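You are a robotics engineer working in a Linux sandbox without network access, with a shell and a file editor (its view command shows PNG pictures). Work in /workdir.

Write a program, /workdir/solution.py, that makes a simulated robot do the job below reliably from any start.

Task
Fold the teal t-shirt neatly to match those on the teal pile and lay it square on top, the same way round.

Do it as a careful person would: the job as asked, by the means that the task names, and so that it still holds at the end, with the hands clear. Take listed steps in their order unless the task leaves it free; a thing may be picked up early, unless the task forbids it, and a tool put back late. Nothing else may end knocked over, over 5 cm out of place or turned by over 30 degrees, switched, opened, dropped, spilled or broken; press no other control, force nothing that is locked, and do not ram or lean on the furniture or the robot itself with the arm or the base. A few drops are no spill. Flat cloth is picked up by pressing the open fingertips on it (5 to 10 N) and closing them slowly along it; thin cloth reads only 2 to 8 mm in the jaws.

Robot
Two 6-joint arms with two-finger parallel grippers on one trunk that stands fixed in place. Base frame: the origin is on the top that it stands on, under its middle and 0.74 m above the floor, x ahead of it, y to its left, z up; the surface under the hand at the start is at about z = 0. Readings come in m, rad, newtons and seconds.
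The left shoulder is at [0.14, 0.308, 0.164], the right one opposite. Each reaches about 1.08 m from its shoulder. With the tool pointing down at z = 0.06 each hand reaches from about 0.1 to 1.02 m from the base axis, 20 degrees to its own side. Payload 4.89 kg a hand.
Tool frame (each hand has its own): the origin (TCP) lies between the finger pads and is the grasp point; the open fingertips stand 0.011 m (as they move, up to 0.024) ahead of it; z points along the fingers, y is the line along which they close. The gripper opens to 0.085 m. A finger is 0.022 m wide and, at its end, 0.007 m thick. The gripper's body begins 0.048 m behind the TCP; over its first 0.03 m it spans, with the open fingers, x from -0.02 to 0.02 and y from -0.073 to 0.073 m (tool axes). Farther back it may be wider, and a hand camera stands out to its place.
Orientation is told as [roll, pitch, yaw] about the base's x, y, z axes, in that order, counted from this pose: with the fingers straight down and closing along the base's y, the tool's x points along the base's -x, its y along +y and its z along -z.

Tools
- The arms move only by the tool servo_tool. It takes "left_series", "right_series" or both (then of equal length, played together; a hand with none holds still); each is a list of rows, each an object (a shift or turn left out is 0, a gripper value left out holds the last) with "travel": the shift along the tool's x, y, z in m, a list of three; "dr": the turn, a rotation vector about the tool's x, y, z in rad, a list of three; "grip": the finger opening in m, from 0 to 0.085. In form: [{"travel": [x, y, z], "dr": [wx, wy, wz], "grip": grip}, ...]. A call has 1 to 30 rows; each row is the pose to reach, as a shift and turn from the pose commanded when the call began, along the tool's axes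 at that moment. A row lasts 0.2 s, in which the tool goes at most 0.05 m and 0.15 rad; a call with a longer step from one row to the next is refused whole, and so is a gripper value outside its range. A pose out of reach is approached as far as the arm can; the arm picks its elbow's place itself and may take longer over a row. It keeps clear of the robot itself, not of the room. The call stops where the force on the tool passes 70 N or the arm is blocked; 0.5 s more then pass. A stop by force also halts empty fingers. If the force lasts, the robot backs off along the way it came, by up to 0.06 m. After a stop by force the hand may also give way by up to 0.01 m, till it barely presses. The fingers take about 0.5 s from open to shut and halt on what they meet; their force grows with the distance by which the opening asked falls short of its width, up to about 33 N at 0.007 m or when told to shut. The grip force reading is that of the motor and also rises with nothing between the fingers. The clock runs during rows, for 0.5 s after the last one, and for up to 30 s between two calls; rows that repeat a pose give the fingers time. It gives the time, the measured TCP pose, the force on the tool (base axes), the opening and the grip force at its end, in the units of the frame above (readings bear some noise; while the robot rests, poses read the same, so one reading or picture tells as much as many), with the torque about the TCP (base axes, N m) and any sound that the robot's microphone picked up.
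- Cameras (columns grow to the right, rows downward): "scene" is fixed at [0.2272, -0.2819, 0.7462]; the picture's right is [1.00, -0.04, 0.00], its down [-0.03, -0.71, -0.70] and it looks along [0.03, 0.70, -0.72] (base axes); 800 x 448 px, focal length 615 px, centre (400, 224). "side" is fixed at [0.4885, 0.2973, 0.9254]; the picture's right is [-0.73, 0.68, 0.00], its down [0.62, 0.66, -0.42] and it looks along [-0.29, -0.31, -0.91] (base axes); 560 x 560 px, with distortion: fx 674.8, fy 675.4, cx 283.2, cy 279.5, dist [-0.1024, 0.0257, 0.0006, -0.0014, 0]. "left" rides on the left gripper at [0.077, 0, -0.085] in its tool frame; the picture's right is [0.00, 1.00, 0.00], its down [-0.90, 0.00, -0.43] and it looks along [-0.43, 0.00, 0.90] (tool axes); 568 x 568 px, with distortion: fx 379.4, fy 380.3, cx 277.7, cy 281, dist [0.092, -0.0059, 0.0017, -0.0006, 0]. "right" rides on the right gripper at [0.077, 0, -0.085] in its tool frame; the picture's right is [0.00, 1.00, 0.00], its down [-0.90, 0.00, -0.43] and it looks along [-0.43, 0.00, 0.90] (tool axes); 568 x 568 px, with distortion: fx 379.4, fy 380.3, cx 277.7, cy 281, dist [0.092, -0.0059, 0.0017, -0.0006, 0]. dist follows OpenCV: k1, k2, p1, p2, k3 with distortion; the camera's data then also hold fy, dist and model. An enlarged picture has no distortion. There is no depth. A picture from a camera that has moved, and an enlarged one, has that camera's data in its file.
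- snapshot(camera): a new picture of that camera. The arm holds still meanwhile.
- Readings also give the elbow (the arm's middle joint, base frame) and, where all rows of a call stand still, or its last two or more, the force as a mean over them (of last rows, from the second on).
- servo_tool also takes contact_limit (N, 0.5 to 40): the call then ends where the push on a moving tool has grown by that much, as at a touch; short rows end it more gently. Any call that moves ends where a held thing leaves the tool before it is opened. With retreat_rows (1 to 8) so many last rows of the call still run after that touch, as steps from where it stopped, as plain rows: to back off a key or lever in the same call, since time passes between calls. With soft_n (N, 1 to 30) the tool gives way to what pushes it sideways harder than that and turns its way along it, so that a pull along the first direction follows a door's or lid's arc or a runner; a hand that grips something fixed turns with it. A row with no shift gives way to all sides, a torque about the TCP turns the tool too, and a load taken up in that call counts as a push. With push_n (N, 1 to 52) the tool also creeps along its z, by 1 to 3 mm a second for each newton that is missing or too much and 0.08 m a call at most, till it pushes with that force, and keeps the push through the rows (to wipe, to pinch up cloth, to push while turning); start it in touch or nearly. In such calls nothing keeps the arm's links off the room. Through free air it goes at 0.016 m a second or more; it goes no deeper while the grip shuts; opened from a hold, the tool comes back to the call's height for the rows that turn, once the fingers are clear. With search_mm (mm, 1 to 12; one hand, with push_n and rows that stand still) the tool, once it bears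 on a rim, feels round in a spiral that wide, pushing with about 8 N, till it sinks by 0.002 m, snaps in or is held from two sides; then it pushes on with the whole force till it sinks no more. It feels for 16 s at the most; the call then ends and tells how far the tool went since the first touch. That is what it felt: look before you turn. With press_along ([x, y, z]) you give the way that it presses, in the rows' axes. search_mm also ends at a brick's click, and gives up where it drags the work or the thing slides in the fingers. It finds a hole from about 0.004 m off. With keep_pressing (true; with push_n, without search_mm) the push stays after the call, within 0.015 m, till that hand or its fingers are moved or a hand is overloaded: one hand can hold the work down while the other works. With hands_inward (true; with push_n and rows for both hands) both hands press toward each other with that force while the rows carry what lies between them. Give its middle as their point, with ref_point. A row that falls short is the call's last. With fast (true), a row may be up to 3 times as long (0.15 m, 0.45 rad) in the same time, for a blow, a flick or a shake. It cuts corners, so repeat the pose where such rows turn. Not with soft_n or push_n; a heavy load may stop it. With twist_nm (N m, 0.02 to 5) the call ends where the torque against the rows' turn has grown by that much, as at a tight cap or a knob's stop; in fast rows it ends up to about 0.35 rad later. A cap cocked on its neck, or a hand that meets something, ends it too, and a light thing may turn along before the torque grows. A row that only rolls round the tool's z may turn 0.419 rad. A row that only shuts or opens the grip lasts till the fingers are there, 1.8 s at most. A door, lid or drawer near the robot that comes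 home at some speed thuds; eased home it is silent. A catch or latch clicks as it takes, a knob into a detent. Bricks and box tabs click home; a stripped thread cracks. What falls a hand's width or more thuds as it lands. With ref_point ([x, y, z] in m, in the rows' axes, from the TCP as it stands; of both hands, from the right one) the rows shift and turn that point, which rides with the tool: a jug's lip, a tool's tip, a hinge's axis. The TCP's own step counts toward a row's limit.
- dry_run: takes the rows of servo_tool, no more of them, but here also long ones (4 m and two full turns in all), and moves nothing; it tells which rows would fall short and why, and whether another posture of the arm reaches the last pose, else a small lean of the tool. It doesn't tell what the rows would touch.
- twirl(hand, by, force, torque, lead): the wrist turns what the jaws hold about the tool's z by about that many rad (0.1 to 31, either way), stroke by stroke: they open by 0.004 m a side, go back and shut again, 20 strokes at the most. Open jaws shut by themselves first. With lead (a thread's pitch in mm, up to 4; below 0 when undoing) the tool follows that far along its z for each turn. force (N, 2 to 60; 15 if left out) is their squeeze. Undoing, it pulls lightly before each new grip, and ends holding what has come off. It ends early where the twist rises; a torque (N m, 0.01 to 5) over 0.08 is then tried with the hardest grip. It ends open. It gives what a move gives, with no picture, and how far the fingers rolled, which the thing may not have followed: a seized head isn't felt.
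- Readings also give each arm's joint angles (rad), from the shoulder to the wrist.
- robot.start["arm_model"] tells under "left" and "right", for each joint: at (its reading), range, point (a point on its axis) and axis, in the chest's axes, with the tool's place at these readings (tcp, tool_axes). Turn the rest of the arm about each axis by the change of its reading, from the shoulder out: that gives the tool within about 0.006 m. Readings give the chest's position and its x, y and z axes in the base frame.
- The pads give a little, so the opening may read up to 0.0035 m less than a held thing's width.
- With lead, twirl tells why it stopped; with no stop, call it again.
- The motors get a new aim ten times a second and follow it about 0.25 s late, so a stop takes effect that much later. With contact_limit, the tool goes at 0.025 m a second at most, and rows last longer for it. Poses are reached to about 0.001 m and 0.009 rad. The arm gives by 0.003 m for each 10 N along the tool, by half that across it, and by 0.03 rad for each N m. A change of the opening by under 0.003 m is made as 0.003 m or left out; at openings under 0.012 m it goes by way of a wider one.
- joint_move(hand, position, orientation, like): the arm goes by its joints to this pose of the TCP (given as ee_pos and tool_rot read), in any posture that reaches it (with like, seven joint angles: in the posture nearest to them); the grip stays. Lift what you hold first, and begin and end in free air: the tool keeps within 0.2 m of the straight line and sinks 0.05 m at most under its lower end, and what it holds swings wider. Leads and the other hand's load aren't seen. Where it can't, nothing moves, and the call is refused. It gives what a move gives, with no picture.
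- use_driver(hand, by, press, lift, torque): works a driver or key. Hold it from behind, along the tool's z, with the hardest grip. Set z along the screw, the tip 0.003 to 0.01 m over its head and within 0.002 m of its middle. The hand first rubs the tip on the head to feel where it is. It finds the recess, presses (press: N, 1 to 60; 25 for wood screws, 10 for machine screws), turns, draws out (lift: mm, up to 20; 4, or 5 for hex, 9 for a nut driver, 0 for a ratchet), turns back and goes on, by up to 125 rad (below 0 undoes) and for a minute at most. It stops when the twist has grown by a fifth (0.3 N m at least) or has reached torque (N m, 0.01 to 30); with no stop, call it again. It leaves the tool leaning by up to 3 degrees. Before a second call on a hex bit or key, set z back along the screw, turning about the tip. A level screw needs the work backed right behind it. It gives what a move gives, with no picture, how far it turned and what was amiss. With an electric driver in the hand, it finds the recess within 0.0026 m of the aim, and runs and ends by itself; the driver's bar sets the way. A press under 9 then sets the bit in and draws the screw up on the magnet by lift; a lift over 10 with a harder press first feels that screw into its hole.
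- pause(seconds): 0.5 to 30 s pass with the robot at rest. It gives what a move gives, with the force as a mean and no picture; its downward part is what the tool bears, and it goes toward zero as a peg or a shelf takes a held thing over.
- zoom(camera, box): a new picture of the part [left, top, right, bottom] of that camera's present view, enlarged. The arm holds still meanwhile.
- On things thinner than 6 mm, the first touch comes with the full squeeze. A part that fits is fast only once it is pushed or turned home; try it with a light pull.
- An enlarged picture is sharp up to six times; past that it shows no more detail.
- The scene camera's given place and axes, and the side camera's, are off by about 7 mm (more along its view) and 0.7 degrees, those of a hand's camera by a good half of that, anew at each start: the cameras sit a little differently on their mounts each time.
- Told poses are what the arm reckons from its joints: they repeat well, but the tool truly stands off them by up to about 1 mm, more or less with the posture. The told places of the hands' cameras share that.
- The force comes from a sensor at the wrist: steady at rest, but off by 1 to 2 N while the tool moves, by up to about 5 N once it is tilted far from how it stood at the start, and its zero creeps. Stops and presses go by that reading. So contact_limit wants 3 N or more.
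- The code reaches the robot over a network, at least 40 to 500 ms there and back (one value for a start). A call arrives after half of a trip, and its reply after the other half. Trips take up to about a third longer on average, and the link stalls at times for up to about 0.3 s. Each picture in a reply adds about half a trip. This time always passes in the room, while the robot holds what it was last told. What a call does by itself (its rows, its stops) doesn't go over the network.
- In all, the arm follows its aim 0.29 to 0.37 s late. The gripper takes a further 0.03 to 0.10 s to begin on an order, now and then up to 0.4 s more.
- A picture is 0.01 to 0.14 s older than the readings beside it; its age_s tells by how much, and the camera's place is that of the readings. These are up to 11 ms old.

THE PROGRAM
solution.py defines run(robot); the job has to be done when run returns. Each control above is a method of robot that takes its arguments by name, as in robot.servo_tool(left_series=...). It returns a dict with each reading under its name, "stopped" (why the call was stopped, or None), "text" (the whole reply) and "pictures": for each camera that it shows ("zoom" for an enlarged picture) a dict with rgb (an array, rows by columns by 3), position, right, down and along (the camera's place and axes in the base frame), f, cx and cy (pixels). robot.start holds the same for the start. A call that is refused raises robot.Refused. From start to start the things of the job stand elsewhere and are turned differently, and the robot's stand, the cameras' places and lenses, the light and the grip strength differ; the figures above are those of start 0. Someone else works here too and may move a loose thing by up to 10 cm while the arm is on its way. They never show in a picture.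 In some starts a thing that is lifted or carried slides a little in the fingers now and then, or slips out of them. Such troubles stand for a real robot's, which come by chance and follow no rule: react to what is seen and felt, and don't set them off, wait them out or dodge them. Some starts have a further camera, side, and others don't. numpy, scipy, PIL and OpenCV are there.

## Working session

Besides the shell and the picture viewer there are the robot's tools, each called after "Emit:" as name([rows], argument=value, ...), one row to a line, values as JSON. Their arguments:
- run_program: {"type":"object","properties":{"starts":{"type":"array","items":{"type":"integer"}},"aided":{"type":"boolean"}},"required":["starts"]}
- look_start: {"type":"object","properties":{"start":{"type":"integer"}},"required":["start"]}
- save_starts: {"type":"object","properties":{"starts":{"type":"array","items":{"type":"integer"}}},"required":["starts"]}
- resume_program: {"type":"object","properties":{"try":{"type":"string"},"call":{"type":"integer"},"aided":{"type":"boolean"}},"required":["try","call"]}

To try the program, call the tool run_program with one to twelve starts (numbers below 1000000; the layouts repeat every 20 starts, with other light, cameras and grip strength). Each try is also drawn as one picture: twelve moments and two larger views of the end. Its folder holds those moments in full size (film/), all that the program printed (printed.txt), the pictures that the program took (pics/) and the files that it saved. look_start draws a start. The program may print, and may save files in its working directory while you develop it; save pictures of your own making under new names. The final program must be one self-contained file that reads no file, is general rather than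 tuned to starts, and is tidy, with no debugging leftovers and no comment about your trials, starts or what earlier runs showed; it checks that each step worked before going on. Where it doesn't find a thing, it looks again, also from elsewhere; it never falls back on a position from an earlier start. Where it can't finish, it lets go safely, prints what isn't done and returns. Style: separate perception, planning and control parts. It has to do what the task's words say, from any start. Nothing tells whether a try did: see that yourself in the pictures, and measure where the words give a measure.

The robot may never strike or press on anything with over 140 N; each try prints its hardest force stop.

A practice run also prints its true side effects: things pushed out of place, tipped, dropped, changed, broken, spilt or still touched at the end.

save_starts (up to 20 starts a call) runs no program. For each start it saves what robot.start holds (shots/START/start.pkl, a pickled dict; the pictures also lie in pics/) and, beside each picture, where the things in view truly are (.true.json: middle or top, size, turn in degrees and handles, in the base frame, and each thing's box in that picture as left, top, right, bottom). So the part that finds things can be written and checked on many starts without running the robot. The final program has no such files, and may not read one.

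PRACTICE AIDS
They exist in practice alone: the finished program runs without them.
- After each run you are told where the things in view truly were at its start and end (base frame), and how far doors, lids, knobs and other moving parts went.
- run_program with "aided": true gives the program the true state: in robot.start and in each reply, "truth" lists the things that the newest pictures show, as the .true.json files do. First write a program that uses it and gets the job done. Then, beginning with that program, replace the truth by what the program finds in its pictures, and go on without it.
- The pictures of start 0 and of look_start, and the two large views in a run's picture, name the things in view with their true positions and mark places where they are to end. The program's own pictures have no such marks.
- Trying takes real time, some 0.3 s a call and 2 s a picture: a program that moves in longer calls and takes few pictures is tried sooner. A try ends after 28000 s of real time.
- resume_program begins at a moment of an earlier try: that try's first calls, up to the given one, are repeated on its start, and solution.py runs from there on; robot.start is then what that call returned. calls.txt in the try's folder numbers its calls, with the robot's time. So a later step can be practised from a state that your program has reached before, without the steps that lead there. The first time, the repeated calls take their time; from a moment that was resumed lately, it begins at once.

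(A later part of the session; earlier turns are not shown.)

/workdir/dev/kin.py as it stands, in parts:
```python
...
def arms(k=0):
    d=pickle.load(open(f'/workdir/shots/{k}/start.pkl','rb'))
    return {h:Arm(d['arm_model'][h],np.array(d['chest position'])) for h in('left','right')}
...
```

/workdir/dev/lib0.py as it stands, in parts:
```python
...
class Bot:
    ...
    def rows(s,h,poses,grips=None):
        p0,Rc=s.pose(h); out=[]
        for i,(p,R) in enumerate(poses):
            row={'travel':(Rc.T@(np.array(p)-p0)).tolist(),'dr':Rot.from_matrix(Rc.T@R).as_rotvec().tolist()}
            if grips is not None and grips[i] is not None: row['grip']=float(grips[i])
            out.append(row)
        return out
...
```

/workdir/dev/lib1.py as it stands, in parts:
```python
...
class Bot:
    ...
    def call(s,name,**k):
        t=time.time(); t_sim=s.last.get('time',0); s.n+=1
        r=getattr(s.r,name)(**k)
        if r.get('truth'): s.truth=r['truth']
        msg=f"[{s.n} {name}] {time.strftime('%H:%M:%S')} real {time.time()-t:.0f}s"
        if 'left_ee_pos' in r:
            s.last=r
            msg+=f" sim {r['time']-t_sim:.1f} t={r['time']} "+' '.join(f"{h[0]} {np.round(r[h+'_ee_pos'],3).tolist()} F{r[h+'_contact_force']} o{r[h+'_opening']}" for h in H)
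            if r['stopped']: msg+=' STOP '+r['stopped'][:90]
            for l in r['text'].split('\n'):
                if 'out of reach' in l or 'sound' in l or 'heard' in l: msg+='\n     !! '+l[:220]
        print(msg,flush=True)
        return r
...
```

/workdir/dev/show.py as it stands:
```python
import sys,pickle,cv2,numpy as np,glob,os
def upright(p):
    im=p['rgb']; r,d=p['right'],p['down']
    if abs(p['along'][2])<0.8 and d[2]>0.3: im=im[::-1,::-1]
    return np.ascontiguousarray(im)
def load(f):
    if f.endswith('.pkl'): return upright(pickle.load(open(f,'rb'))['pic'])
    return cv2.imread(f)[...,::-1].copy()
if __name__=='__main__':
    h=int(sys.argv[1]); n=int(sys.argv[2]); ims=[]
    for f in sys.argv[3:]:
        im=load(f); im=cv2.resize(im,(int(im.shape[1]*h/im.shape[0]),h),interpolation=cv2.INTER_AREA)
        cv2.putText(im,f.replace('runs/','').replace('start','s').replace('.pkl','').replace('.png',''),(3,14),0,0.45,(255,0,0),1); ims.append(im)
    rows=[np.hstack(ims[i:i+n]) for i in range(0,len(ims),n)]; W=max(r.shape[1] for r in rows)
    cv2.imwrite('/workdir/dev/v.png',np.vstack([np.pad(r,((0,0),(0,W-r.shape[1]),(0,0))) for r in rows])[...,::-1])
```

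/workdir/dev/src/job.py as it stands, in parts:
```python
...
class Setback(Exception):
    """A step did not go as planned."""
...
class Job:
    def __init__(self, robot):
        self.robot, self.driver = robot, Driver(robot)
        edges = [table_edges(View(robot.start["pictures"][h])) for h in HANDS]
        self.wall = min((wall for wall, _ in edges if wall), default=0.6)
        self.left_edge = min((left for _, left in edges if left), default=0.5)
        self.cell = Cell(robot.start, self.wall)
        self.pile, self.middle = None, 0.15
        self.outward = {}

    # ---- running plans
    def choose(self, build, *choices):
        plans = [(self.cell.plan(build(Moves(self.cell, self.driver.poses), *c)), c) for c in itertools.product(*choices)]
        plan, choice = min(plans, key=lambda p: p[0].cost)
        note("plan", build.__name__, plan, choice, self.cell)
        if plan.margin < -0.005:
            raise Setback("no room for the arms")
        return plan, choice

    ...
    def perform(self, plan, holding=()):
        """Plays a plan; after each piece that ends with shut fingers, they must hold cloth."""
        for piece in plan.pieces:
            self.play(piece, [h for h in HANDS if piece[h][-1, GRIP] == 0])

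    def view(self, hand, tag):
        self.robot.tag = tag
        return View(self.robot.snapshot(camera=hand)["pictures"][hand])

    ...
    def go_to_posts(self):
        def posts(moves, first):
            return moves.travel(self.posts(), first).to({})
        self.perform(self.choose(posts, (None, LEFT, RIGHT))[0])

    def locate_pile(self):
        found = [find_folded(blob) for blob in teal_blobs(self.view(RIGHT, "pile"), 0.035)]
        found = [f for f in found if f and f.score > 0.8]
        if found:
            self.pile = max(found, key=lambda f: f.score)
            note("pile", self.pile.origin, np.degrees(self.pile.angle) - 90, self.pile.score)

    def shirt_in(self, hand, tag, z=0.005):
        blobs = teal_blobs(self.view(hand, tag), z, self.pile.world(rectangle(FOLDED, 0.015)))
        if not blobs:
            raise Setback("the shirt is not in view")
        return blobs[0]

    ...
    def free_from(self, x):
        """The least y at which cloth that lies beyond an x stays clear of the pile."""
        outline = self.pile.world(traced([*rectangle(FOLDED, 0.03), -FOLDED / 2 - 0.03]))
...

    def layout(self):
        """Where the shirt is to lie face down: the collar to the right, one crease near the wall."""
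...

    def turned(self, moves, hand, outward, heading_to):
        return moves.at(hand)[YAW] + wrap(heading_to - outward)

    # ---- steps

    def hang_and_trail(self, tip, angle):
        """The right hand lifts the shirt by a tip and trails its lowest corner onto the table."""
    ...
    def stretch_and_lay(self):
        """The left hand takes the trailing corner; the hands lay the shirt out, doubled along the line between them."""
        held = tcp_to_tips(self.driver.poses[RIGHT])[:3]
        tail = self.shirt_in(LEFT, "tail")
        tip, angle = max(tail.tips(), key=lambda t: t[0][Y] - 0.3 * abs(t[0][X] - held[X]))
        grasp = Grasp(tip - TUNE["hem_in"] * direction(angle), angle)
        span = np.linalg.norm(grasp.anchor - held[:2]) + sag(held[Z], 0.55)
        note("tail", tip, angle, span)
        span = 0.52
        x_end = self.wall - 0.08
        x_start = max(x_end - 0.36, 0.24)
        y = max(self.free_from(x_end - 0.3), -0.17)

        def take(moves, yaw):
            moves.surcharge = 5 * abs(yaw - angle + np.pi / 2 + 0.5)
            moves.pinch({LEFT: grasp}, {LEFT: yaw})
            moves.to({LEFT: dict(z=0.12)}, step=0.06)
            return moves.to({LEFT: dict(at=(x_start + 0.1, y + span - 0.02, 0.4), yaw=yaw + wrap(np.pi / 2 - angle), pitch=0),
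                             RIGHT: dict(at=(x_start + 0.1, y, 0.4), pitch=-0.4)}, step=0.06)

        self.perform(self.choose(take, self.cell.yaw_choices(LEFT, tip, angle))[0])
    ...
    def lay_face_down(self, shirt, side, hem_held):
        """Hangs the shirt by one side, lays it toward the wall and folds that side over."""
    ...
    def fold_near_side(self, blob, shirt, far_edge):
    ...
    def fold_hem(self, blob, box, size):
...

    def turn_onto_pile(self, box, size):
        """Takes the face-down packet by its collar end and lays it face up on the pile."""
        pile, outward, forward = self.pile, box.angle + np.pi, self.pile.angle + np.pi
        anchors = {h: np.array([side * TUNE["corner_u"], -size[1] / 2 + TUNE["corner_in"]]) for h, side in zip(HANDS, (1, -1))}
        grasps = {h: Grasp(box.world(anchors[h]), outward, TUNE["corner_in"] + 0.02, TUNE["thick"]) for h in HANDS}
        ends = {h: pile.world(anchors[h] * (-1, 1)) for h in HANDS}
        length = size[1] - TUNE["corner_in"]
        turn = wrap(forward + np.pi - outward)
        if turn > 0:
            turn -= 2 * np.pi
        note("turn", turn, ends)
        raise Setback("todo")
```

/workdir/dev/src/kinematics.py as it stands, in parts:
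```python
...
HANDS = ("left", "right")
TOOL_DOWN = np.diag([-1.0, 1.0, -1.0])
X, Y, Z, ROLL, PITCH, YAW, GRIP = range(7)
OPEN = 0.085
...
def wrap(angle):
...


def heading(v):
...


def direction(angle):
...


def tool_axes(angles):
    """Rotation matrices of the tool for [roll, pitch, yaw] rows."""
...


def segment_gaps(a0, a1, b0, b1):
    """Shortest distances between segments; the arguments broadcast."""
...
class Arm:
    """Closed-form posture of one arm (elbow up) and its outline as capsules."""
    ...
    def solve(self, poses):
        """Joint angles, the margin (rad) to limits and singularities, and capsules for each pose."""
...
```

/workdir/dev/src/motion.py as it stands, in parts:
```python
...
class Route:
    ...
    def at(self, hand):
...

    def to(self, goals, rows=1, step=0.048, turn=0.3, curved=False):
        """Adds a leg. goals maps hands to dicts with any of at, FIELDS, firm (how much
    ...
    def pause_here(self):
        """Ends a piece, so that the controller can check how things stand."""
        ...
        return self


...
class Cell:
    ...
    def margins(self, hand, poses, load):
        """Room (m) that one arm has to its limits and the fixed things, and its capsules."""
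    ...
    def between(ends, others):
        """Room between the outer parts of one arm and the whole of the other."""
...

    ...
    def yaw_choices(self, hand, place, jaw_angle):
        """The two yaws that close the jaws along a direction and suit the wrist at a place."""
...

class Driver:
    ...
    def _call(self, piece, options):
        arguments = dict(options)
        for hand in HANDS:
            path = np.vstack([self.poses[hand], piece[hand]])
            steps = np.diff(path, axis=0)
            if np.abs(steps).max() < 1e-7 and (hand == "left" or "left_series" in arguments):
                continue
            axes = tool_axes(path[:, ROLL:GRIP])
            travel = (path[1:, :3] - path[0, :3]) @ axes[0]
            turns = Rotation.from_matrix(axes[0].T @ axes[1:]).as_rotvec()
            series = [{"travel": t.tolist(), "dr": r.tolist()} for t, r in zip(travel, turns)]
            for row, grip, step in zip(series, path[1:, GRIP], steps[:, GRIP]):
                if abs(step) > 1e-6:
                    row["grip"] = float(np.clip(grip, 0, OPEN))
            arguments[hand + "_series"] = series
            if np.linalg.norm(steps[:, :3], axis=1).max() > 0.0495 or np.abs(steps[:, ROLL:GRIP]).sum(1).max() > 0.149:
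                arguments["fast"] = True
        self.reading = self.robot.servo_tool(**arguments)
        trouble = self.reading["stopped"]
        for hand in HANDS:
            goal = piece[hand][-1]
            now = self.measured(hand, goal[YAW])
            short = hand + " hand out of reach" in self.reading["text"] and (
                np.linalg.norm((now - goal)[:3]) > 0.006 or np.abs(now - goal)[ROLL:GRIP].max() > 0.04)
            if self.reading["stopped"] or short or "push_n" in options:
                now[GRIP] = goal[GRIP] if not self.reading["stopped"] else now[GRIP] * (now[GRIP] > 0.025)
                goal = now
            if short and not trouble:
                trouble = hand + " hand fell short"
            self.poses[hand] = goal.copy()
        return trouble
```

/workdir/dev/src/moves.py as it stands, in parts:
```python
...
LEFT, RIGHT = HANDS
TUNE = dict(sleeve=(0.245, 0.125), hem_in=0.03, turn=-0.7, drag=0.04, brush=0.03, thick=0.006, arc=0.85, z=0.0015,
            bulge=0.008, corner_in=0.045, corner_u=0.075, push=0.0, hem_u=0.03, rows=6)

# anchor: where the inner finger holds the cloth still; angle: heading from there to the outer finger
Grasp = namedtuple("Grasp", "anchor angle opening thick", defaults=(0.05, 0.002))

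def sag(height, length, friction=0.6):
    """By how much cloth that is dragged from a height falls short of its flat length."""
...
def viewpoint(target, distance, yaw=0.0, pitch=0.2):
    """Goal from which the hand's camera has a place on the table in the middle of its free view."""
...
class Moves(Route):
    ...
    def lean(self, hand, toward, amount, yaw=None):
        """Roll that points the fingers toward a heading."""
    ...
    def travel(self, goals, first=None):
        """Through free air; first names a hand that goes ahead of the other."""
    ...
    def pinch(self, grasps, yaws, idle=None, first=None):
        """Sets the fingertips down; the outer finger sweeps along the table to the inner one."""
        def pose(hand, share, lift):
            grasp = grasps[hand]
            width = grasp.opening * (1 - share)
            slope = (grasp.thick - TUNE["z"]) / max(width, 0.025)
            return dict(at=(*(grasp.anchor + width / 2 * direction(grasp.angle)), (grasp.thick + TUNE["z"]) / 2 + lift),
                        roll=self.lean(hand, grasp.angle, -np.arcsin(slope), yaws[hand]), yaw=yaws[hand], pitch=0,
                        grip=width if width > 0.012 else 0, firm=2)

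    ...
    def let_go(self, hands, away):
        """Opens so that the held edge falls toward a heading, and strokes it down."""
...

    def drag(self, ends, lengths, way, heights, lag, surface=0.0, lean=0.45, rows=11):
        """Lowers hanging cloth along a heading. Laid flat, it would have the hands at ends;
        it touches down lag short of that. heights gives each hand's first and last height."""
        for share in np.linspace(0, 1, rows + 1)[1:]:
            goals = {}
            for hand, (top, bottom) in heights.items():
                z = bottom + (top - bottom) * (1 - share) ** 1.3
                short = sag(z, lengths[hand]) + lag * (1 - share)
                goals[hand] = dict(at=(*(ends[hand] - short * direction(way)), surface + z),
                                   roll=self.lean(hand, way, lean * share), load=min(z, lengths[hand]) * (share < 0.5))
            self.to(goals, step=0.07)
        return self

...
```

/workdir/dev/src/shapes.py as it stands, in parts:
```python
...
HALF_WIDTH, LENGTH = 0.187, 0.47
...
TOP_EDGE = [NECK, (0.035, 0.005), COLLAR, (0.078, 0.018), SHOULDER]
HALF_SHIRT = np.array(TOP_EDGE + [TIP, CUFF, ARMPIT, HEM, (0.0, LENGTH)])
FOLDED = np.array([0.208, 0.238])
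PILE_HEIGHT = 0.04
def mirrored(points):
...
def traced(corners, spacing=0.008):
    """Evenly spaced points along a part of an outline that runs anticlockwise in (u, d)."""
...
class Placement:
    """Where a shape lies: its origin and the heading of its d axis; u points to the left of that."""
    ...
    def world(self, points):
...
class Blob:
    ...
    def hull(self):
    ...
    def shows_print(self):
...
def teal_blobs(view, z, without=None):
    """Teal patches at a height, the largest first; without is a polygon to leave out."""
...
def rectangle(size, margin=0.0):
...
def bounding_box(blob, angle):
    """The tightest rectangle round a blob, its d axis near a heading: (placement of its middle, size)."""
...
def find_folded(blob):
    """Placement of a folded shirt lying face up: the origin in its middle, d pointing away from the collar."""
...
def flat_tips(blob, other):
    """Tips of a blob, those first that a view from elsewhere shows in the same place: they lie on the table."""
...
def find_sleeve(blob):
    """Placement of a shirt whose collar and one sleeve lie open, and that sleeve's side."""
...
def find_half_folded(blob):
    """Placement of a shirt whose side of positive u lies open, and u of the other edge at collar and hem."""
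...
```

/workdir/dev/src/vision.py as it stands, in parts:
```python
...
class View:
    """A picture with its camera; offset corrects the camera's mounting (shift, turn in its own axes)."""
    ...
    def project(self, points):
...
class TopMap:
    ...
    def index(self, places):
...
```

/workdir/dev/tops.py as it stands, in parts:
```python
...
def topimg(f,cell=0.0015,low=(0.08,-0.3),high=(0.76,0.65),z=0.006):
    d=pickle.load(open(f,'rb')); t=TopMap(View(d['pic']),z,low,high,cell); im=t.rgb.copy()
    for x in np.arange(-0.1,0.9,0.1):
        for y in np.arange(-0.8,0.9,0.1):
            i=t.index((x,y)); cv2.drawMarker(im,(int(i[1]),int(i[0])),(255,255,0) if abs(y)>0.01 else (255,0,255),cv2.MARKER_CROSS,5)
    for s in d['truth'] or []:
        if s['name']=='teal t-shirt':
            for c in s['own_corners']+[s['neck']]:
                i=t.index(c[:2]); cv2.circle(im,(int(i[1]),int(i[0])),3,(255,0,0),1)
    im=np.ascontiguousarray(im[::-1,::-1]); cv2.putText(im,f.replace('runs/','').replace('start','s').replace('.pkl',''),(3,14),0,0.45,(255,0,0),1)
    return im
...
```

```bash
cd /workdir/dev; python - <<'E'
import re
m=open('src/moves.py').read()
m=m.replace('''    def drag(self, ends, lengths, way, heights, lag, surface=0.0, lean=0.45, rows=11):''','''    def drag(self, ends, lengths, way, heights, lag, surface=0.0, leans=(0.0, 0.45), rows=11):''')
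m=m.replace('''roll=self.lean(hand, way, lean * share), load=min(z, lengths[hand]) * (share < 0.5))''','''roll=self.lean(hand, way, np.interp(share, (0, 1), leans)), load=z * (share < 0.5))''')
m=m.replace('''push=0.0, hem_u=0.03, rows=6)''','''shift=-0.02, hem_u=0.03, rows=6, back="pinch")''')
open('src/moves.py','w').write(m)
j=open('src/job.py').read()
j=j[:j.index('    def turn_onto_pile')]
j=j.replace('''    def turned(self, moves, hand, outward, heading_to):
        return moves.at(hand)[YAW] + wrap(heading_to - outward)

''','').replace('''        self.outward = {}\n''','')
j+='''    def turn_onto_pile(self, box, size):
        """Takes the face-down packet by its collar end and lays it face up on the pile, or a little too far ahead."""
        pile, outward, forward = self.pile, box.angle + np.pi, wrap(self.pile.angle + np.pi)
        anchors = {h: np.array([side * TUNE["corner_u"], TUNE["corner_in"] - size[1] / 2]) for h, side in zip(HANDS, (1, -1))}
        grasps = {h: Grasp(box.world(anchors[h]), outward, TUNE["corner_in"] + 0.02, TUNE["thick"]) for h in HANDS}
        length = size[1] - TUNE["corner_in"]
        turn = wrap(pile.angle - outward)
        top = length + 0.015

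        def lay(moves, left, right, lean, shift):
            moves.surcharge = 1000 * (shift + 0.02) + 200 * (shift > 0.005)
            yaws = {h: self.cell.yaw_choices(h, grasps[h].anchor, outward)[i] for h, i in zip(HANDS, (left, right))}
            moves.pinch(grasps, yaws)
            inward = -direction(outward)
            for share in (0.25, 0.5, 0.75, 1.0):
                z = share * (top + 0.02)
                moves.to({h: dict(at=(*(grasps[h].anchor + 0.8 * sag(z, length, 0.3) * inward), z), roll=0) for h in HANDS}, rows=2)
            lag = max(-shift, 0)
            ends = {h: pile.world(anchors[h] * (-1, 1)) + max(shift, 0) * direction(forward) for h in HANDS}
            starts = {h: ends[h] - (length + lag) * direction(forward) for h in HANDS}
            first, last = (np.mean([p[h][:2] for h in HANDS], 0) for p in ({h: moves.at(h) for h in HANDS}, starts))
            bend = (first + last) / 2 + (0.1, 0)
            for share in np.linspace(0, 1, 15)[1:]:
                eased = (1 - np.cos(np.pi * share)) / 2
                middle = (1 - eased) ** 2 * first + 2 * eased * (1 - eased) * bend + eased ** 2 * last
                turned = turn * min(1.25 * eased, 1)
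                frame = Placement(middle, box.angle + turned)
                moves.to({h: dict(at=(*frame.world((anchors[h][0], 0)), PILE_HEIGHT + top + 0.02 * np.sin(np.pi * share)),
                                  yaw=yaws[h] + turned, load=length,
                                  roll=moves.lean(h, outward + turned, lean * eased, yaws[h] + turned)) for h in HANDS}, step=0.08)
            moves.to({}).pause_here()
            moves.drag(ends, dict.fromkeys(HANDS, length), forward, dict.fromkeys(HANDS, (top, 0.016)), lag,
                       PILE_HEIGHT, (-lean, -0.45), 9)
            return moves.to({}).pause_here().let_go(HANDS, forward)

        plan, choice = self.choose(lay, (0, 1), (0, 1), (0.4, 0.7), [s for s in (-0.02, 0, 0.02, 0.04, 0.06, 0.08, 0.1) if s >= TUNE["shift"]])
        self.perform(plan)
        return max(choice[-1], 0)

    def pull_back(self, shift):
        pile, thick = self.pile, PILE_HEIGHT + 0.012
        parks = [dict(at=(0.25, -0.85, 0.3), yaw=-1.3), dict(at=(0.5, -0.55, 0.4), yaw=0), dict(at=(0.45, -0.2, 0.5), yaw=0.3)]

        def pull(moves, yaw, park, lean):
            moves.surcharge = 20 * lean
            park = {**parks[park], "pitch": 0, "roll": 0, "firm": 0.3}
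            if TUNE["back"] == "pinch":
                grasp = Grasp(pile.world((0, FOLDED[1] / 2 - shift - 0.025)), pile.angle, 0.045, 0.008, PILE_HEIGHT)
                moves.pinch({LEFT: grasp}, {LEFT: self.cell.yaw_choices(LEFT, grasp.anchor, pile.angle)[yaw]}, {RIGHT: park}, RIGHT)
                moves.to({LEFT: dict(at=moves.at(LEFT)[:2] + shift * direction(pile.angle))}, step=0.012).to({}).pause_here()
                return moves.let_go([LEFT], pile.angle)
            place = pile.world((0, FOLDED[1] / 2 - shift - 0.035))
            goal = dict(at=(*place, 0.15), yaw=self.cell.yaw_choices(LEFT, place, pile.angle + np.pi / 2)[yaw], grip=OPEN, roll=0, pitch=0, firm=2)
            moves.travel({LEFT: goal, RIGHT: park}, RIGHT)
            moves.to({LEFT: dict(z=thick + 0.02)}, rows=2).to({LEFT: dict(z=PILE_HEIGHT + TUNE["back"])}, rows=3).to({}, rows=2).pause_here()
            moves.to({LEFT: dict(at=place + shift * direction(pile.angle))}, step=0.012).to({}).pause_here()
            return moves.to({LEFT: dict(z=0.15)}, rows=3)

        self.perform(self.choose(pull, (0, 1), range(3), (0,))[0])

    def look_at_shirt(self, tag):
        self.go_to_posts()
        return self.shirt_in(LEFT, tag)

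    def work(self):
        self.go_to_posts()
        self.locate_pile()
        heap = self.shirt_in(LEFT, "heap")

        def aside(moves):
            return moves.travel({LEFT: viewpoint(heap.centre + (0.03, 0.27 if heap.centre[Y] > self.middle - 0.1 else -0.2), 0.62)}).to({})

        self.perform(self.choose(aside)[0])
        self.hang_and_trail(*flat_tips(heap, self.shirt_in(LEFT, "heap2"))[0])
        self.stretch_and_lay()
        shirt, side = find_sleeve(self.shirt_in(RIGHT, "diag"))
        note("sleeve", shirt.origin, shirt.angle, shirt.score, side)
        if shirt.score < 0.6 or side < 0:
            raise Setback("no sleeve")
        self.lay_face_down(shirt, side, True)
        blob = self.look_at_shirt("half")
        shirt, far_edge = find_half_folded(blob)
        note("half", shirt.origin, shirt.angle, shirt.score, far_edge, blob.area, blob.shows_print())
        if shirt.score < 0.45:
            raise Setback("not half folded")
        self.fold_near_side(blob, shirt, far_edge)
        blob = self.look_at_shirt("strip")
        box, size = bounding_box(blob, shirt.angle)
        note("strip", box.origin, box.angle, box.score, size)
        self.fold_hem(blob, box, size)
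        blob = self.look_at_shirt("packet")
        box, size = bounding_box(blob, shirt.angle)
        note("packet", box.origin, box.angle, box.score, size)
        self.locate_pile()
        shift = self.turn_onto_pile(box, size)
        self.go_to_posts()
        self.view(RIGHT, "piled")
        if shift > 0.01:
            self.pull_back(shift)
            self.go_to_posts()
            self.view(RIGHT, "pulled")
'''
open('src/job.py','w').write(j)
m=open('src/moves.py').read()
m=m.replace('"anchor angle opening thick", defaults=(0.05, 0.002))','"anchor angle opening thick surface", defaults=(0.05, 0.002, 0.0))')
m=m.replace('''(grasp.thick + TUNE["z"]) / 2 + lift),''','''grasp.surface + (grasp.thick + TUNE["z"]) / 2 + lift),''')
open('src/moves.py','w').write(m)
E
cat > spy.py <<'E'
"""development wrapper round the robot: logs calls to log.txt, keeps the truth, pickles pictures"""
import time,os,pickle,numpy as np
def log(*w):
    with open('log.txt','a') as f: print(*[np.round(x,3).tolist() if isinstance(x,(np.ndarray,float,np.floating)) else x for x in w],file=f)
class Spy:
    def __init__(s,robot):
        s.r=robot; s.start=robot.start; s.Refused=robot.Refused; s.n=0; s.t=robot.start.get('time',0); s.truth=robot.start.get('truth'); s.tag='pic'
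        s.k=int(os.getcwd().split('start')[-1].split('_')[0]); s.last=robot.start
    def shirt(s):
        for t in s.truth or []:
            if t['name']=='teal t-shirt': return t
    def __getattr__(s,name):
        def f(**k):
            t=time.time(); s.n+=1
            if hasattr(s.r,'fake'): s.r.tag=s.tag
            r=getattr(s.r,name)(**k)
            if r.get('truth'): s.truth=r['truth']
            msg=f"[{s.n} {name[:5]}] {time.time()-t:.0f}s"
            if 'left_ee_pos' in r:
                n=len(k.get('left_series') or k.get('right_series') or [])
                msg+=f" n{n} sim {r['time']-s.t:.1f} t={r['time']} "+' '.join(f"{h[0]} {np.round(r[h+'_ee_pos'],3).tolist()} {np.round(r[h+'_tool_rot'],1).tolist()} F{r[h+'_contact_force']} o{r[h+'_opening']}" for h in('left','right')).replace(', ',',')
                s.t=r['time']; s.last=r
                if r['stopped']: msg+='\n     !! STOP '+r['stopped'][:160]
                for l in r['text'].split('\n'):
                    if 'out of reach' in l or 'sound' in l or 'heard' in l: msg+='\n     !! '+l[:200]
            for c,p in r.get('pictures',{}).items():
                pickle.dump({'pic':p,'truth':r.get('truth'),'reading':{a:b for a,b in s.last.items() if a not in('pictures',)}},open(f'{s.n:03d}_{s.tag}.pkl','wb')); msg+=f' {s.tag}'
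                sh=s.shirt()
                if sh and r.get('truth'): msg+=' '+str({a:b for a,b in sh.items() if a not in('name','box','corners')}).replace(', ',',').replace("'",'')
            log(msg)
            return r
        return f
E
cat > dbg.py <<'E'
from motion import *
def explain(cell,plan,lim=0.012,out=print):
    P={h:np.vstack([p[h] for p in plan.pieces]) for h in HANDS}
    E={h:cell.arms[h].solve(P[h]) for h in HANDS}
    for h,o in(HANDS,HANDS[::-1]):
        room,ends=cell.margins(h,P[h],np.zeros(len(P[h]))); b=cell.between(ends,E[o][2]); rad=Arm.RADII
        worst=np.minimum(room,b); bad=np.where(worst<lim)[0]
        for grp in np.split(bad,np.where(np.diff(bad)>1)[0]+1):
            if not len(grp): continue
            i=grp[worst[grp].argmin()]
            g=segment_gaps(ends[0,i,4:,None],ends[1,i,4:,None],E[o][2][0,i,None],E[o][2][1,i,None])-rad[4:,None]-rad-cell.KEEP_OUT
            a,c=np.unravel_index(g.argmin(),g.shape)
            out('      why',h,'%d-%d/%d'%(grp[0],grp[-1],len(room)),np.round(P[h][i],2),'room %.3f slack %.2f wall %.3f between %.3f (%d,%d)'%(room[i],E[h][1][i],(cell.wall-ends[:,i,:,0].max(0)-rad).min(),b[i],a+4,c),np.round(E[h][0][i],2))
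E
cat > exp4.py <<'E'
import sys,time,traceback
sys.path[:0]=['/workdir/dev','/workdir/dev/src']
import job,moves,numpy as np
from spy import Spy,log
from dbg import explain
BASE=dict(moves.TUNE)
VAR={}
def note(*w):
    if w[0]=='plan':
        _,name,plan,choice,cell=w
        log('  plan',name,'cost %.0f margin %.3f'%(plan.cost,plan.margin),[c if not isinstance(c,(float,np.floating)) else round(float(c),2) for c in choice if not isinstance(c,dict)],'cpu %.1f'%time.process_time())
        if plan.margin<0.003: explain(cell,plan,0.003,log)
    else: log('  #',*w)
job.note=note
def run(robot):
    s=Spy(robot); moves.TUNE.update(BASE); moves.TUNE.update(VAR.get(s.k,{})); log('start',s.k,VAR.get(s.k))
    j=job.Job(s); robot.job=j if hasattr(robot,'fake') else None
    log('wall',j.wall,'left',j.left_edge)
    try: j.work(); log('DONE')
    except job.Setback as e:
        log('SETBACK',e); print('setback',e)
        for h in job.HANDS: j.view(h,'fail')
    except Exception: log(traceback.format_exc()); print('crash')
E
sed -i 's/j=job.Job(s); robot.job=j if hasattr(robot,.fake.) else None/j=job.Job(s)\n    if hasattr(robot,"fake"): robot.job=j/' exp4.py
cat > fake.py <<'E'
"""kinematic stand-in for the robot with drawn pictures of an ideal shirt"""
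import sys,os,pickle,json,glob,numpy as np,cv2
sys.path[:0]=['/workdir/dev','/workdir/dev/src']
from shapes import *
from motion import tcp_to_tips
class Refused(Exception): pass
PILES={0:(0.231,-0.193,-65),1:(0.285,-0.275,-70),2:(0.359,-0.25,-118),3:(0.276,-0.252,-80),4:(0.31,-0.231,-91),5:(0.302,-0.407,-94),6:(0.297,-0.156,-64),7:(0.317,-0.326,-72),8:(0.22,-0.18,-93),9:(0.318,-0.351,-117),10:(0.216,-0.146,-84),11:(0.292,-0.238,-99),12:(0.34,-0.42,-95),13:(0.281,-0.236,-66),14:(0.304,-0.284,-109),15:(0.185,-0.202,-68),16:(0.3,-0.27,-90),17:(0.22,-0.141,-107),18:(0.422,-0.403,-62),19:(0.267,-0.168,-83)}
class Fake:
    Refused=Refused; fake=True
    def __init__(s,k):
        s.k=k; s.start=pickle.load(open(f'/workdir/shots/{k}/start.pkl','rb')); s.t=0
        s.p={h:np.array(s.start[h+'_ee_pos']) for h in HANDS}; s.R={h:tool_axes(s.start[h+'_tool_rot']) for h in HANDS}; s.o={h:.085 for h in HANDS}
        s.heap=None
        for f in glob.glob(f'/workdir/shots/{k}/pics/*.true.json'):
            for t in json.load(open(f))['things']:
                if t['name']=='teal t-shirt': s.heap=t
        s.released={}
    def servo_tool(s,left_series=None,right_series=None,fast=False,**k):
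        for h,rows in(('left',left_series),('right',right_series)):
            if rows is None: continue
            assert len(rows)<=30; n=len(rows); p0,R0=s.p[h],s.R[h]
            for r in rows[:4 if 'contact_limit' in k else None]:
                p=p0+R0@r['travel']; R=R0@Rotation.from_rotvec(r['dr']).as_matrix(); m=3 if fast else 1
                assert np.linalg.norm(p-s.p[h])<=0.05*m and Rotation.from_matrix(s.R[h].T@R).magnitude()<=0.15*m
                if s.o[h]==0 and r.get('grip',0)>0: s.released[h]=s.p[h]+0.024*s.R[h][:,2]
                s.p[h],s.R[h]=p,R; s.o[h]=r.get('grip',s.o[h])
        s.t+=0.2*n+0.8
        r={'stopped':'contact' if 'contact_limit' in k else None,'text':'','time':round(s.t,1)}
        for h in HANDS:
            r[h+'_ee_pos']=s.p[h].tolist(); r[h+'_tool_rot']=Rotation.from_matrix(s.R[h]@TOOL_DOWN).as_euler('xyz').tolist()
            r[h+'_opening']=max(0.004,round(s.o[h],3)); r[h+'_contact_force']=[0,0,0]
        return r
    def shape(s):
        tips={h:(s.p[h]+0.024*s.R[h][:,2])[:2] for h in HANDS}; t=s.tag; w=FOLDED[0]/2
        if t.startswith('heap') or not s.job.pile:
            if s.heap: c,S=np.array(s.heap['centre'][:2]),np.array(s.heap['own_corners'][3][:2])
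            else: c,S=np.array([.3,.15]),np.array([.25,.29])
            a=heading(S-c); return [c+(np.linalg.norm(S-c)+0.013 if i==0 else 0.09)*direction(a+i*np.pi/6) for i in range(12)]
        if t=='tail': return tips['right']+np.array([[.01,.40],[.07,.3],[.08,.1],[-.08,.1],[-.06,.32]])
        if t=='diag':
            S1,H2=s.released['right'][:2],tips['left']; a=heading(H2-S1)-np.arctan2(.17+.26,.45-.125)
            P=Placement((0,0),a+0); P.origin=S1-P.world((-.26,.125))
            return P.world(np.vstack([[(-.282,.117)],mirrored(TOP_EDGE),HALF_SHIRT[:9]]))
        g=s.job.layout() if not hasattr(s,'g') else s.g; s.g=g
        if t=='half': return g.world(np.vstack([[(-w,.028),(-.078,.018)],mirrored(TOP_EDGE[:3]),HALF_SHIRT[:9],[(-w,LENGTH)]]))
        L=LENGTH if t=='strip' else 0.24
        return g.world([(-w,.02),(-.058,0),(.058,0),(w,.02),(w,L),(-w,L)])
    def snapshot(s,camera):
        p=dict(s.start['pictures'][camera]); R=s.R[camera]
        p.update(position=s.p[camera]+R@(.077,0,-.085),right=R@(0,1,0),down=R@(-.903,0,-.43),along=R@(-.43,0,.903)); im=np.zeros((568,568,3),np.uint8); im[:]=(170,160,130); p['rgb']=im
        v=View(p)
        def draw(poly,z,col): poly=traced(list(poly)+[poly[0]]); cv2.fillPoly(im,[np.int32(v.project(np.c_[poly,np.full(len(poly),z)])*16)],col,shift=4)
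        x,y,a=PILES[s.k]; P=Placement((x,y),np.radians(a-90))
        draw(P.world(rectangle((.2,.232))),.035,(30,110,105)); draw(P.world(rectangle((.08,.05))+(0,.07)),.035,(200,200,190))
        draw(np.array(s.shape()),.005,(30,110,105))
        return {'pictures':{camera:p}}
if __name__=='__main__':
    import importlib; m=importlib.import_module(sys.argv[1])
    for k in map(int,sys.argv[2:]):
        os.system(f'rm -rf /tmp/f_start{k}'); os.makedirs(f'/tmp/f_start{k}'); os.chdir(f'/tmp/f_start{k}'); m.run(Fake(k))
E
time python fake.py exp4 2 3; grep -v "^\[" /tmp/f_start2/log.txt /tmp/f_start3/log.txt -h | cut -c1-220
```

```text
setback no room for the arms
start 2 None
wall 0.738 left 0.588
  plan posts cost 4 margin 0.036 [None] cpu 0.8
  # pile [0.359, -0.25] 62.103 0.983
  plan aside cost 2 margin 0.084 [] cpu 1.0
  plan hang cost 23 margin 0.025 [1.49, 1, 0.28] cpu 3.0
  # tail [0.472, 0.296] 1.389 0.613
  plan take cost 11 margin 0.072 [-0.18] cpu 3.1
     !! STOP contact
  plan lay cost 16 margin 0.037 [0, 0] cpu 3.5
  # sleeve [0.401, 0.032] 0.648 0.983 1
  plan lay cost 30 margin 0.009 [0.65, None, 0.04] cpu 4.6
  plan posts cost 6 margin 0.017 [None] cpu 4.7
  # half [0.497, -0.108] 1.574 0.903 [-0.104, -0.106] 0.139 False
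  plan fold cost 12 margin 0.023 [1, 0, None] cpu 5.1
  plan posts cost 6 margin 0.017 [None] cpu 5.2
  # strip [0.496, 0.127] 1.571 0.995 [0.208, 0.47]
  plan fold cost 26 margin 0.017 [0, 0, None] cpu 5.9
  plan posts cost 8 margin 0.017 [None] cpu 6.0
  # packet [0.496, 0.012] 1.571 0.989 [0.208, 0.24]
  # pile [0.359, -0.25] 62.103 0.982
  plan lay cost 29 margin 0.023 [1, 0, 0.7, -0.02] cpu 13.2
  plan posts cost 7 margin 0.017 [None] cpu 13.3
DONE
start 3 None
wall 0.628 left 0.686
  plan posts cost 3 margin 0.092 [None] cpu 13.4
  # pile [0.276, -0.252] -260.074 0.98
  plan aside cost 2 margin 0.076 [] cpu 13.6
  plan hang cost 25 margin 0.022 [1.15, 1, 0.28] cpu 15.6
  # tail [0.44, 0.296] 1.389 0.613
  plan take cost 11 margin 0.068 [-0.18] cpu 15.8
     !! STOP contact
  plan lay cost 12 margin 0.024 [0, 0.2] cpu 16.2
  # sleeve [0.291, 0.037] 0.647 0.985 1
  plan lay cost 986 margin -0.016 [0.65, None, 0.04] cpu 17.3
      why left 4-4/69 [0.54, 0.43, 0.05, -0.02, -0.2, 0.0, 0.0] room 0.037 slack 0.55 wall 0.037 between -0.009 (6,7) [-0.35, 0.2, 2.31, 2.69, 1.48, -0.35]
      why right 3-5/69 [0.24, 0.33, 0.13, -0.01, 0.5, 0.65, 0.05] room 0.036 slack 0.24 wall 0.165 between -0.013 (10,2) [1.1, 1.09, 0.4, 1.03, 1.37, 0.41]
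      why right 13-13/69 [0.25, 0.32, 0.03, -0.02, 0.4, 0.65, 0.02] room 0.071 slack 0.74 wall 0.176 between 0.003 (10,1) [1.1, 1.01, 0.83, 1.47, 1.42, 0.42]
      why right 20-20/69 [0.25, 0.31, 0.11, -0.02, 0.3, 0.65, 0.0] room 0.080 slack 0.74 wall 0.192 between -0.005 (10,2) [1.1, 0.87, 0.9, 1.48, 1.46, 0.44]
SETBACK no room for the arms
real	0m17.298s
user	0m17.014s
sys	0m0.427s
```

```bash
cd /workdir/dev; python - <<'E'
j=open('src/job.py').read()
j=j.replace('''        x_end = self.wall - 0.08
        x_start = max(x_end - 0.36, 0.24)
        y = max(self.free_from(x_end - 0.3), -0.17)
''','''        x_end = min(self.wall - 0.05, 0.64)
        x_start = x_end - 0.35
        y = max(self.free_from(x_end - 0.24) - 0.1, self.free_from(x_end - 0.1), -0.2)
''')
j=j.replace("find_sleeve(self.shirt_in(RIGHT, \"diag\"))","find_sleeve(self.shirt_in(RIGHT, \"diag\"))")
open('src/job.py','w').write(j)
E
cat > allfake.sh <<'E'
#!/bin/bash
# allfake.sh module starts...
m=$1; shift; cd /workdir/dev
printf "%s\n" "$@" | OMP_NUM_THREADS=1 xargs -P2 -n1 python fake.py $m >/dev/null
for k in "$@"; do echo "== $k $(grep -E '^  plan' /tmp/f_start$k/log.txt | awk '$6<0.012 || $2=="hang" || $4>60 {printf "%s:%s/%s", $2,$4,$6; for(i=7;i<=NF-2;i++) printf "%s",$i; printf " "}') $(tail -1 /tmp/f_start$k/log.txt | cut -c1-80)"; grep why /tmp/f_start$k/log.txt | cut -c7-190 | head -${WHY:-4}; done
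E
chmod +x allfake.sh; time ./allfake.sh exp4 $(seq 0 19)
```

```text
== 0 hang:28/0.022[1.98,2,0.28] lay:64/0.007[0.7,0.2] fold:234/-0.013[1,1,None]  [24 snaps] 0s fail
why right 25-26/34 [0.54, 0.04, 0.04, -0.45, 0.1, -1.57, 0.0] room -0.013 slack 0.71 wall -0.013 between 0.148 (10,10) [0.46, 0.72, 1.37, 1.72, 1.29, 1.95]
why right 31-33/34 [0.58, 0.04, 0.04, -0.22, 0.1, -1.57, 0.04] room -0.006 slack 0.73 wall -0.006 between 0.150 (10,10) [0.46, 0.69, 1.4, 1.94, 1.38, 2.0]
== 1 hang:23/0.025[1.38,1,0.28] lay:26/0.011[0.65,None,0.04] fold:435/-0.021[1,1,None]  [24 snaps] 0s fail
why right 25-27/34 [0.54, -0.0, 0.04, -0.45, 0.1, -1.57, 0.0] room -0.021 slack 0.72 wall -0.021 between 0.148 (10,10) [0.41, 0.67, 1.45, 1.74, 1.31, 1.91]
why right 30-33/34 [0.58, -0.0, 0.04, -0.22, 0.1, -1.57, 0.04] room -0.014 slack 0.73 wall -0.014 between 0.150 (10,10) [0.41, 0.65, 1.48, 1.96, 1.39, 1.95]
== 2 hang:23/0.025[1.49,1,0.28]  DONE
== 3 hang:25/0.022[1.15,1,0.28] lay:33/0.009[0.65,None,0.04] fold:509/-0.023[1,1,None]  [24 snaps] 0s fail
why right 25-27/34 [0.49, 0.05, 0.04, -0.45, 0.1, -1.57, 0.0] room -0.023 slack 0.71 wall -0.023 between 0.148 (10,10) [0.5, 0.67, 1.47, 1.77, 1.28, 1.99]
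why right 30-33/34 [0.54, 0.05, 0.04, -0.22, 0.1, -1.57, 0.04] room -0.016 slack 0.73 wall -0.016 between 0.150 (10,10) [0.5, 0.64, 1.5, 1.99, 1.38, 2.04]
== 4 hang:25/0.025[1.07,1,0.28] fold:35/0.009[0,0,None]  DONE
== 5 hang:22/0.025[1.37,1,0.28] lay:29/0.009[0.65,None,0.04] fold:495/-0.023[1,1,None]  [24 snaps] 0s fail
why right 25-27/34 [0.5, -0.04, 0.04, -0.45, 0.1, -1.57, 0.0] room -0.023 slack 0.72 wall -0.023 between 0.148 (10,10) [0.38, 0.57, 1.63, 1.81, 1.32, 1.88]
why right 30-33/34 [0.54, -0.04, 0.04, -0.22, 0.1, -1.57, 0.04] room -0.016 slack 0.73 wall -0.016 between 0.150 (10,10) [0.38, 0.54, 1.66, 2.03, 1.4, 1.92]
== 6 hang:24/0.025[2.01,1,0.28] fold:765/-0.023[0,0,None]  [30 snaps] 0s fail
why right 6-14/41 [0.41, 0.47, 0.13, -0.03, -0.7, 0.0, 0.05] room -0.023 slack -0.15 wall 0.309 between -0.010 (6,2) [1.21, 1.41, 0.0, 1.66, 2.23, 1.14]
why right 20-20/41 [0.41, 0.45, 0.04, -0.06, -0.4, 0.0, 0.0] room 0.002 slack 0.01 wall 0.277 between 0.015 (6,2) [1.14, 1.36, 0.22, 1.69, 1.96, 1.13]
== 7 hang:24/0.045[1.26,1,0.28] lay:65/0.015[1,0,0.7,0]  DONE
== 8 hang:32/0.024[2.06,2,0.28] lay:99/-0.000[0.7,0.2] fold:140/-0.008[1,0,None]  [24 snaps] 0s fail
why right 16-22/29 [0.63, -0.27, 0.13, -0.01, -0.9, 1.36, 0.04] room -0.000 slack 0.38 wall -0.000 between 0.507 (9,8) [-0.32, 0.32, 2.03, 2.23, 0.68, -1.73]
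why right 25-26/34 [0.54, 0.05, 0.04, 0.45, 0.0, 1.57, 0.0] room -0.008 slack 0.73 wall -0.008 between 0.169 (10,10) [0.5, 0.76, 1.28, 1.64, 1.36, -1.11]
why right 31-33/34 [0.58, 0.05, 0.04, 0.22, 0.0, 1.57, 0.04] room -0.001 slack 0.74 wall -0.001 between 0.168 (10,10) [0.5, 0.74, 1.31, 1.85, 1.46, -1.08]
== 9 hang:24/0.029[1.42,2,0.28] lay:51/0.011[1,0,0.4,-0.02]  DONE
== 10 hang:27/0.024[1.78,2,0.28] lay:433/-0.017[0.65,None,0.04]  [18 snaps] 0s fail
why left 4-5/69 [0.58, 0.43, 0.05, -0.02, -0.3, -0.0, 0.0] room 0.023 slack 0.59 wall 0.023 between -0.014 (6,10) [-0.33, 0.27, 2.28, 2.82, 1.46, -0.32]
why right 4-5/69 [0.27, 0.33, 0.13, -0.01, 0.3, 0.65, 0.05] room 0.084 slack 0.69 wall 0.179 between -0.014 (10,6) [1.08, 0.92, 0.73, 1.37, 1.46, 0.42]
== 11 hang:25/0.026[2.05,2,0.28] lay:93/0.001[0.7,0.2] fold:104/-0.006[1,1,None]  [24 snaps] 0s fail
why right 16-19/29 [0.63, -0.24, 0.04, -0.01, -1.0, 1.35, 0.04] room 0.002 slack 0.29 wall 0.002 between 0.480 (9,8) [-0.29, 0.55, 2.1, 2.57, 0.57, -1.68]
why right 22-22/29 [0.63, -0.27, 0.13, -0.01, -0.9, 1.35, 0.04] room 0.001 slack 0.38 wall 0.001 between 0.507 (9,8) [-0.32, 0.32, 2.03, 2.25, 0.68, -1.71]
why right 25-26/34 [0.53, 0.02, 0.04, -0.45, 0.1, -1.57, 0.0] room -0.006 slack 0.71 wall -0.006 between 0.148 (10,10) [0.43, 0.69, 1.41, 1.73, 1.3, 1.93]
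why right 31-33/34 [0.58, 0.02, 0.04, -0.22, 0.1, -1.57, 0.04] room 0.001 slack 0.73 wall 0.001 between 0.150 (10,10) [0.43, 0.67, 1.45, 1.95, 1.39, 1.98]
== 12 hang:24/0.026[1.14,1,0.28] lay:29/0.009[0.65,None,0.04] fold:495/-0.023[1,1,None]  [24 snaps] 0s fail
why right 25-27/34 [0.5, -0.04, 0.04, -0.45, 0.1, -1.57, 0.0] room -0.023 slack 0.72 wall -0.023 between 0.148 (10,10) [0.38, 0.57, 1.62, 1.8, 1.32, 1.88]
why right 30-33/34 [0.55, -0.04, 0.04, -0.22, 0.1, -1.57, 0.04] room -0.016 slack 0.73 wall -0.016 between 0.150 (10,10) [0.38, 0.55, 1.65, 2.03, 1.4, 1.92]
== 13 hang:25/0.027[1.72,2,0.28] fold:182/-0.010[1,1,None]  [24 snaps] 0s fail
why right 25-26/34 [0.54, 0.04, 0.04, -0.45, 0.2, -1.57, 0.0] room -0.010 slack 0.69 wall -0.010 between 0.157 (10,10) [0.44, 0.7, 1.42, 1.77, 1.22, 1.9]
why right 31-33/34 [0.58, 0.04, 0.04, -0.22, 0.2, -1.57, 0.04] room -0.003 slack 0.71 wall -0.003 between 0.160 (10,10) [0.43, 0.67, 1.46, 2.0, 1.3, 1.96]
== 14 hang:24/0.035[1.65,2,0.28]  DONE
== 15  
== 16 hang:25/0.024[1.22,1,0.28] lay:30/0.009[0.65,None,0.04] fold:500/-0.023[1,1,None]  [24 snaps] 0s fail
why right 25-27/34 [0.49, 0.01, 0.04, -0.45, 0.1, -1.57, 0.0] room -0.023 slack 0.71 wall -0.023 between 0.148 (10,10) [0.44, 0.61, 1.56, 1.79, 1.3, 1.94]
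why right 30-33/34 [0.54, 0.01, 0.04, -0.22, 0.1, -1.57, 0.04] room -0.016 slack 0.73 wall -0.016 between 0.150 (10,10) [0.44, 0.59, 1.59, 2.01, 1.39, 1.99]
== 17 hang:24/0.024[1.36,1,0.28] fold:49/0.007[0,0,None]  DONE
== 18 hang:23/0.039[1.55,1,0.28]  DONE
== 19 hang:25/0.025[1.15,1,0.28] fold:78/0.002[0,0,None]  DONE
why right 6-7/41 [0.41, 0.42, 0.13, -0.03, -0.5, -0.0, 0.05] room 0.050 slack 0.39 wall 0.301 between 0.002 (7,4) [1.15, 1.13, 0.49, 1.81, 2.04, 1.11]
real	1m28.412s
user	2m42.936s
sys	0m4.780s
```

```bash
cd /workdir/dev; tail -8 /tmp/f_start15/log.txt | cut -c1-200; grep -v "^\[" /tmp/f_start15/log.txt | head -8 | cut -c1-200
```

```text
         ~~~~~~^^
  File "/workdir/dev/src/job.py", line 293, in work
    heap = self.shirt_in(LEFT, "heap")
  File "/workdir/dev/src/job.py", line 68, in shirt_in
    blobs = teal_blobs(self.view(hand, tag), z, self.pile.world(rectangle(FOLDED, 0.015)))
                                                ^^^^^^^^^^^^^^^
AttributeError: 'NoneType' object has no attribute 'world'

start 15 None
wall 0.736 left 0.694
  plan posts cost 4 margin 0.038 [None] cpu 0.6
Traceback (most recent call last):
  File "/workdir/dev/exp4.py", line 20, in run
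    try: j.work(); log('DONE')
         ~~~~~~^^
  File "/workdir/dev/src/job.py", line 293, in work
```

```bash
cd /workdir/dev; python - <<'E'
import sys,pickle; sys.path.insert(0,'src')
from shapes import *
d=pickle.load(open('/tmp/f_start15/002_pile.pkl','rb'))
for b in teal_blobs(View(d['pic']),0.035):
    print(b.area,b.centre,b.cut_off,bounding_box(b.hull(),0)[1]); f=find_folded(b); print(f and f.score)
E
python show.py 300 3 /tmp/f_start15/002_pile.pkl ../runs/004_start15/003_pile.pkl ../runs/004_start15/002_heap.pkl
```

```text
0.037843999999999996 [ 0.20422535 -0.20048346] 0.228 [0.20203649 0.23397617]
None
```

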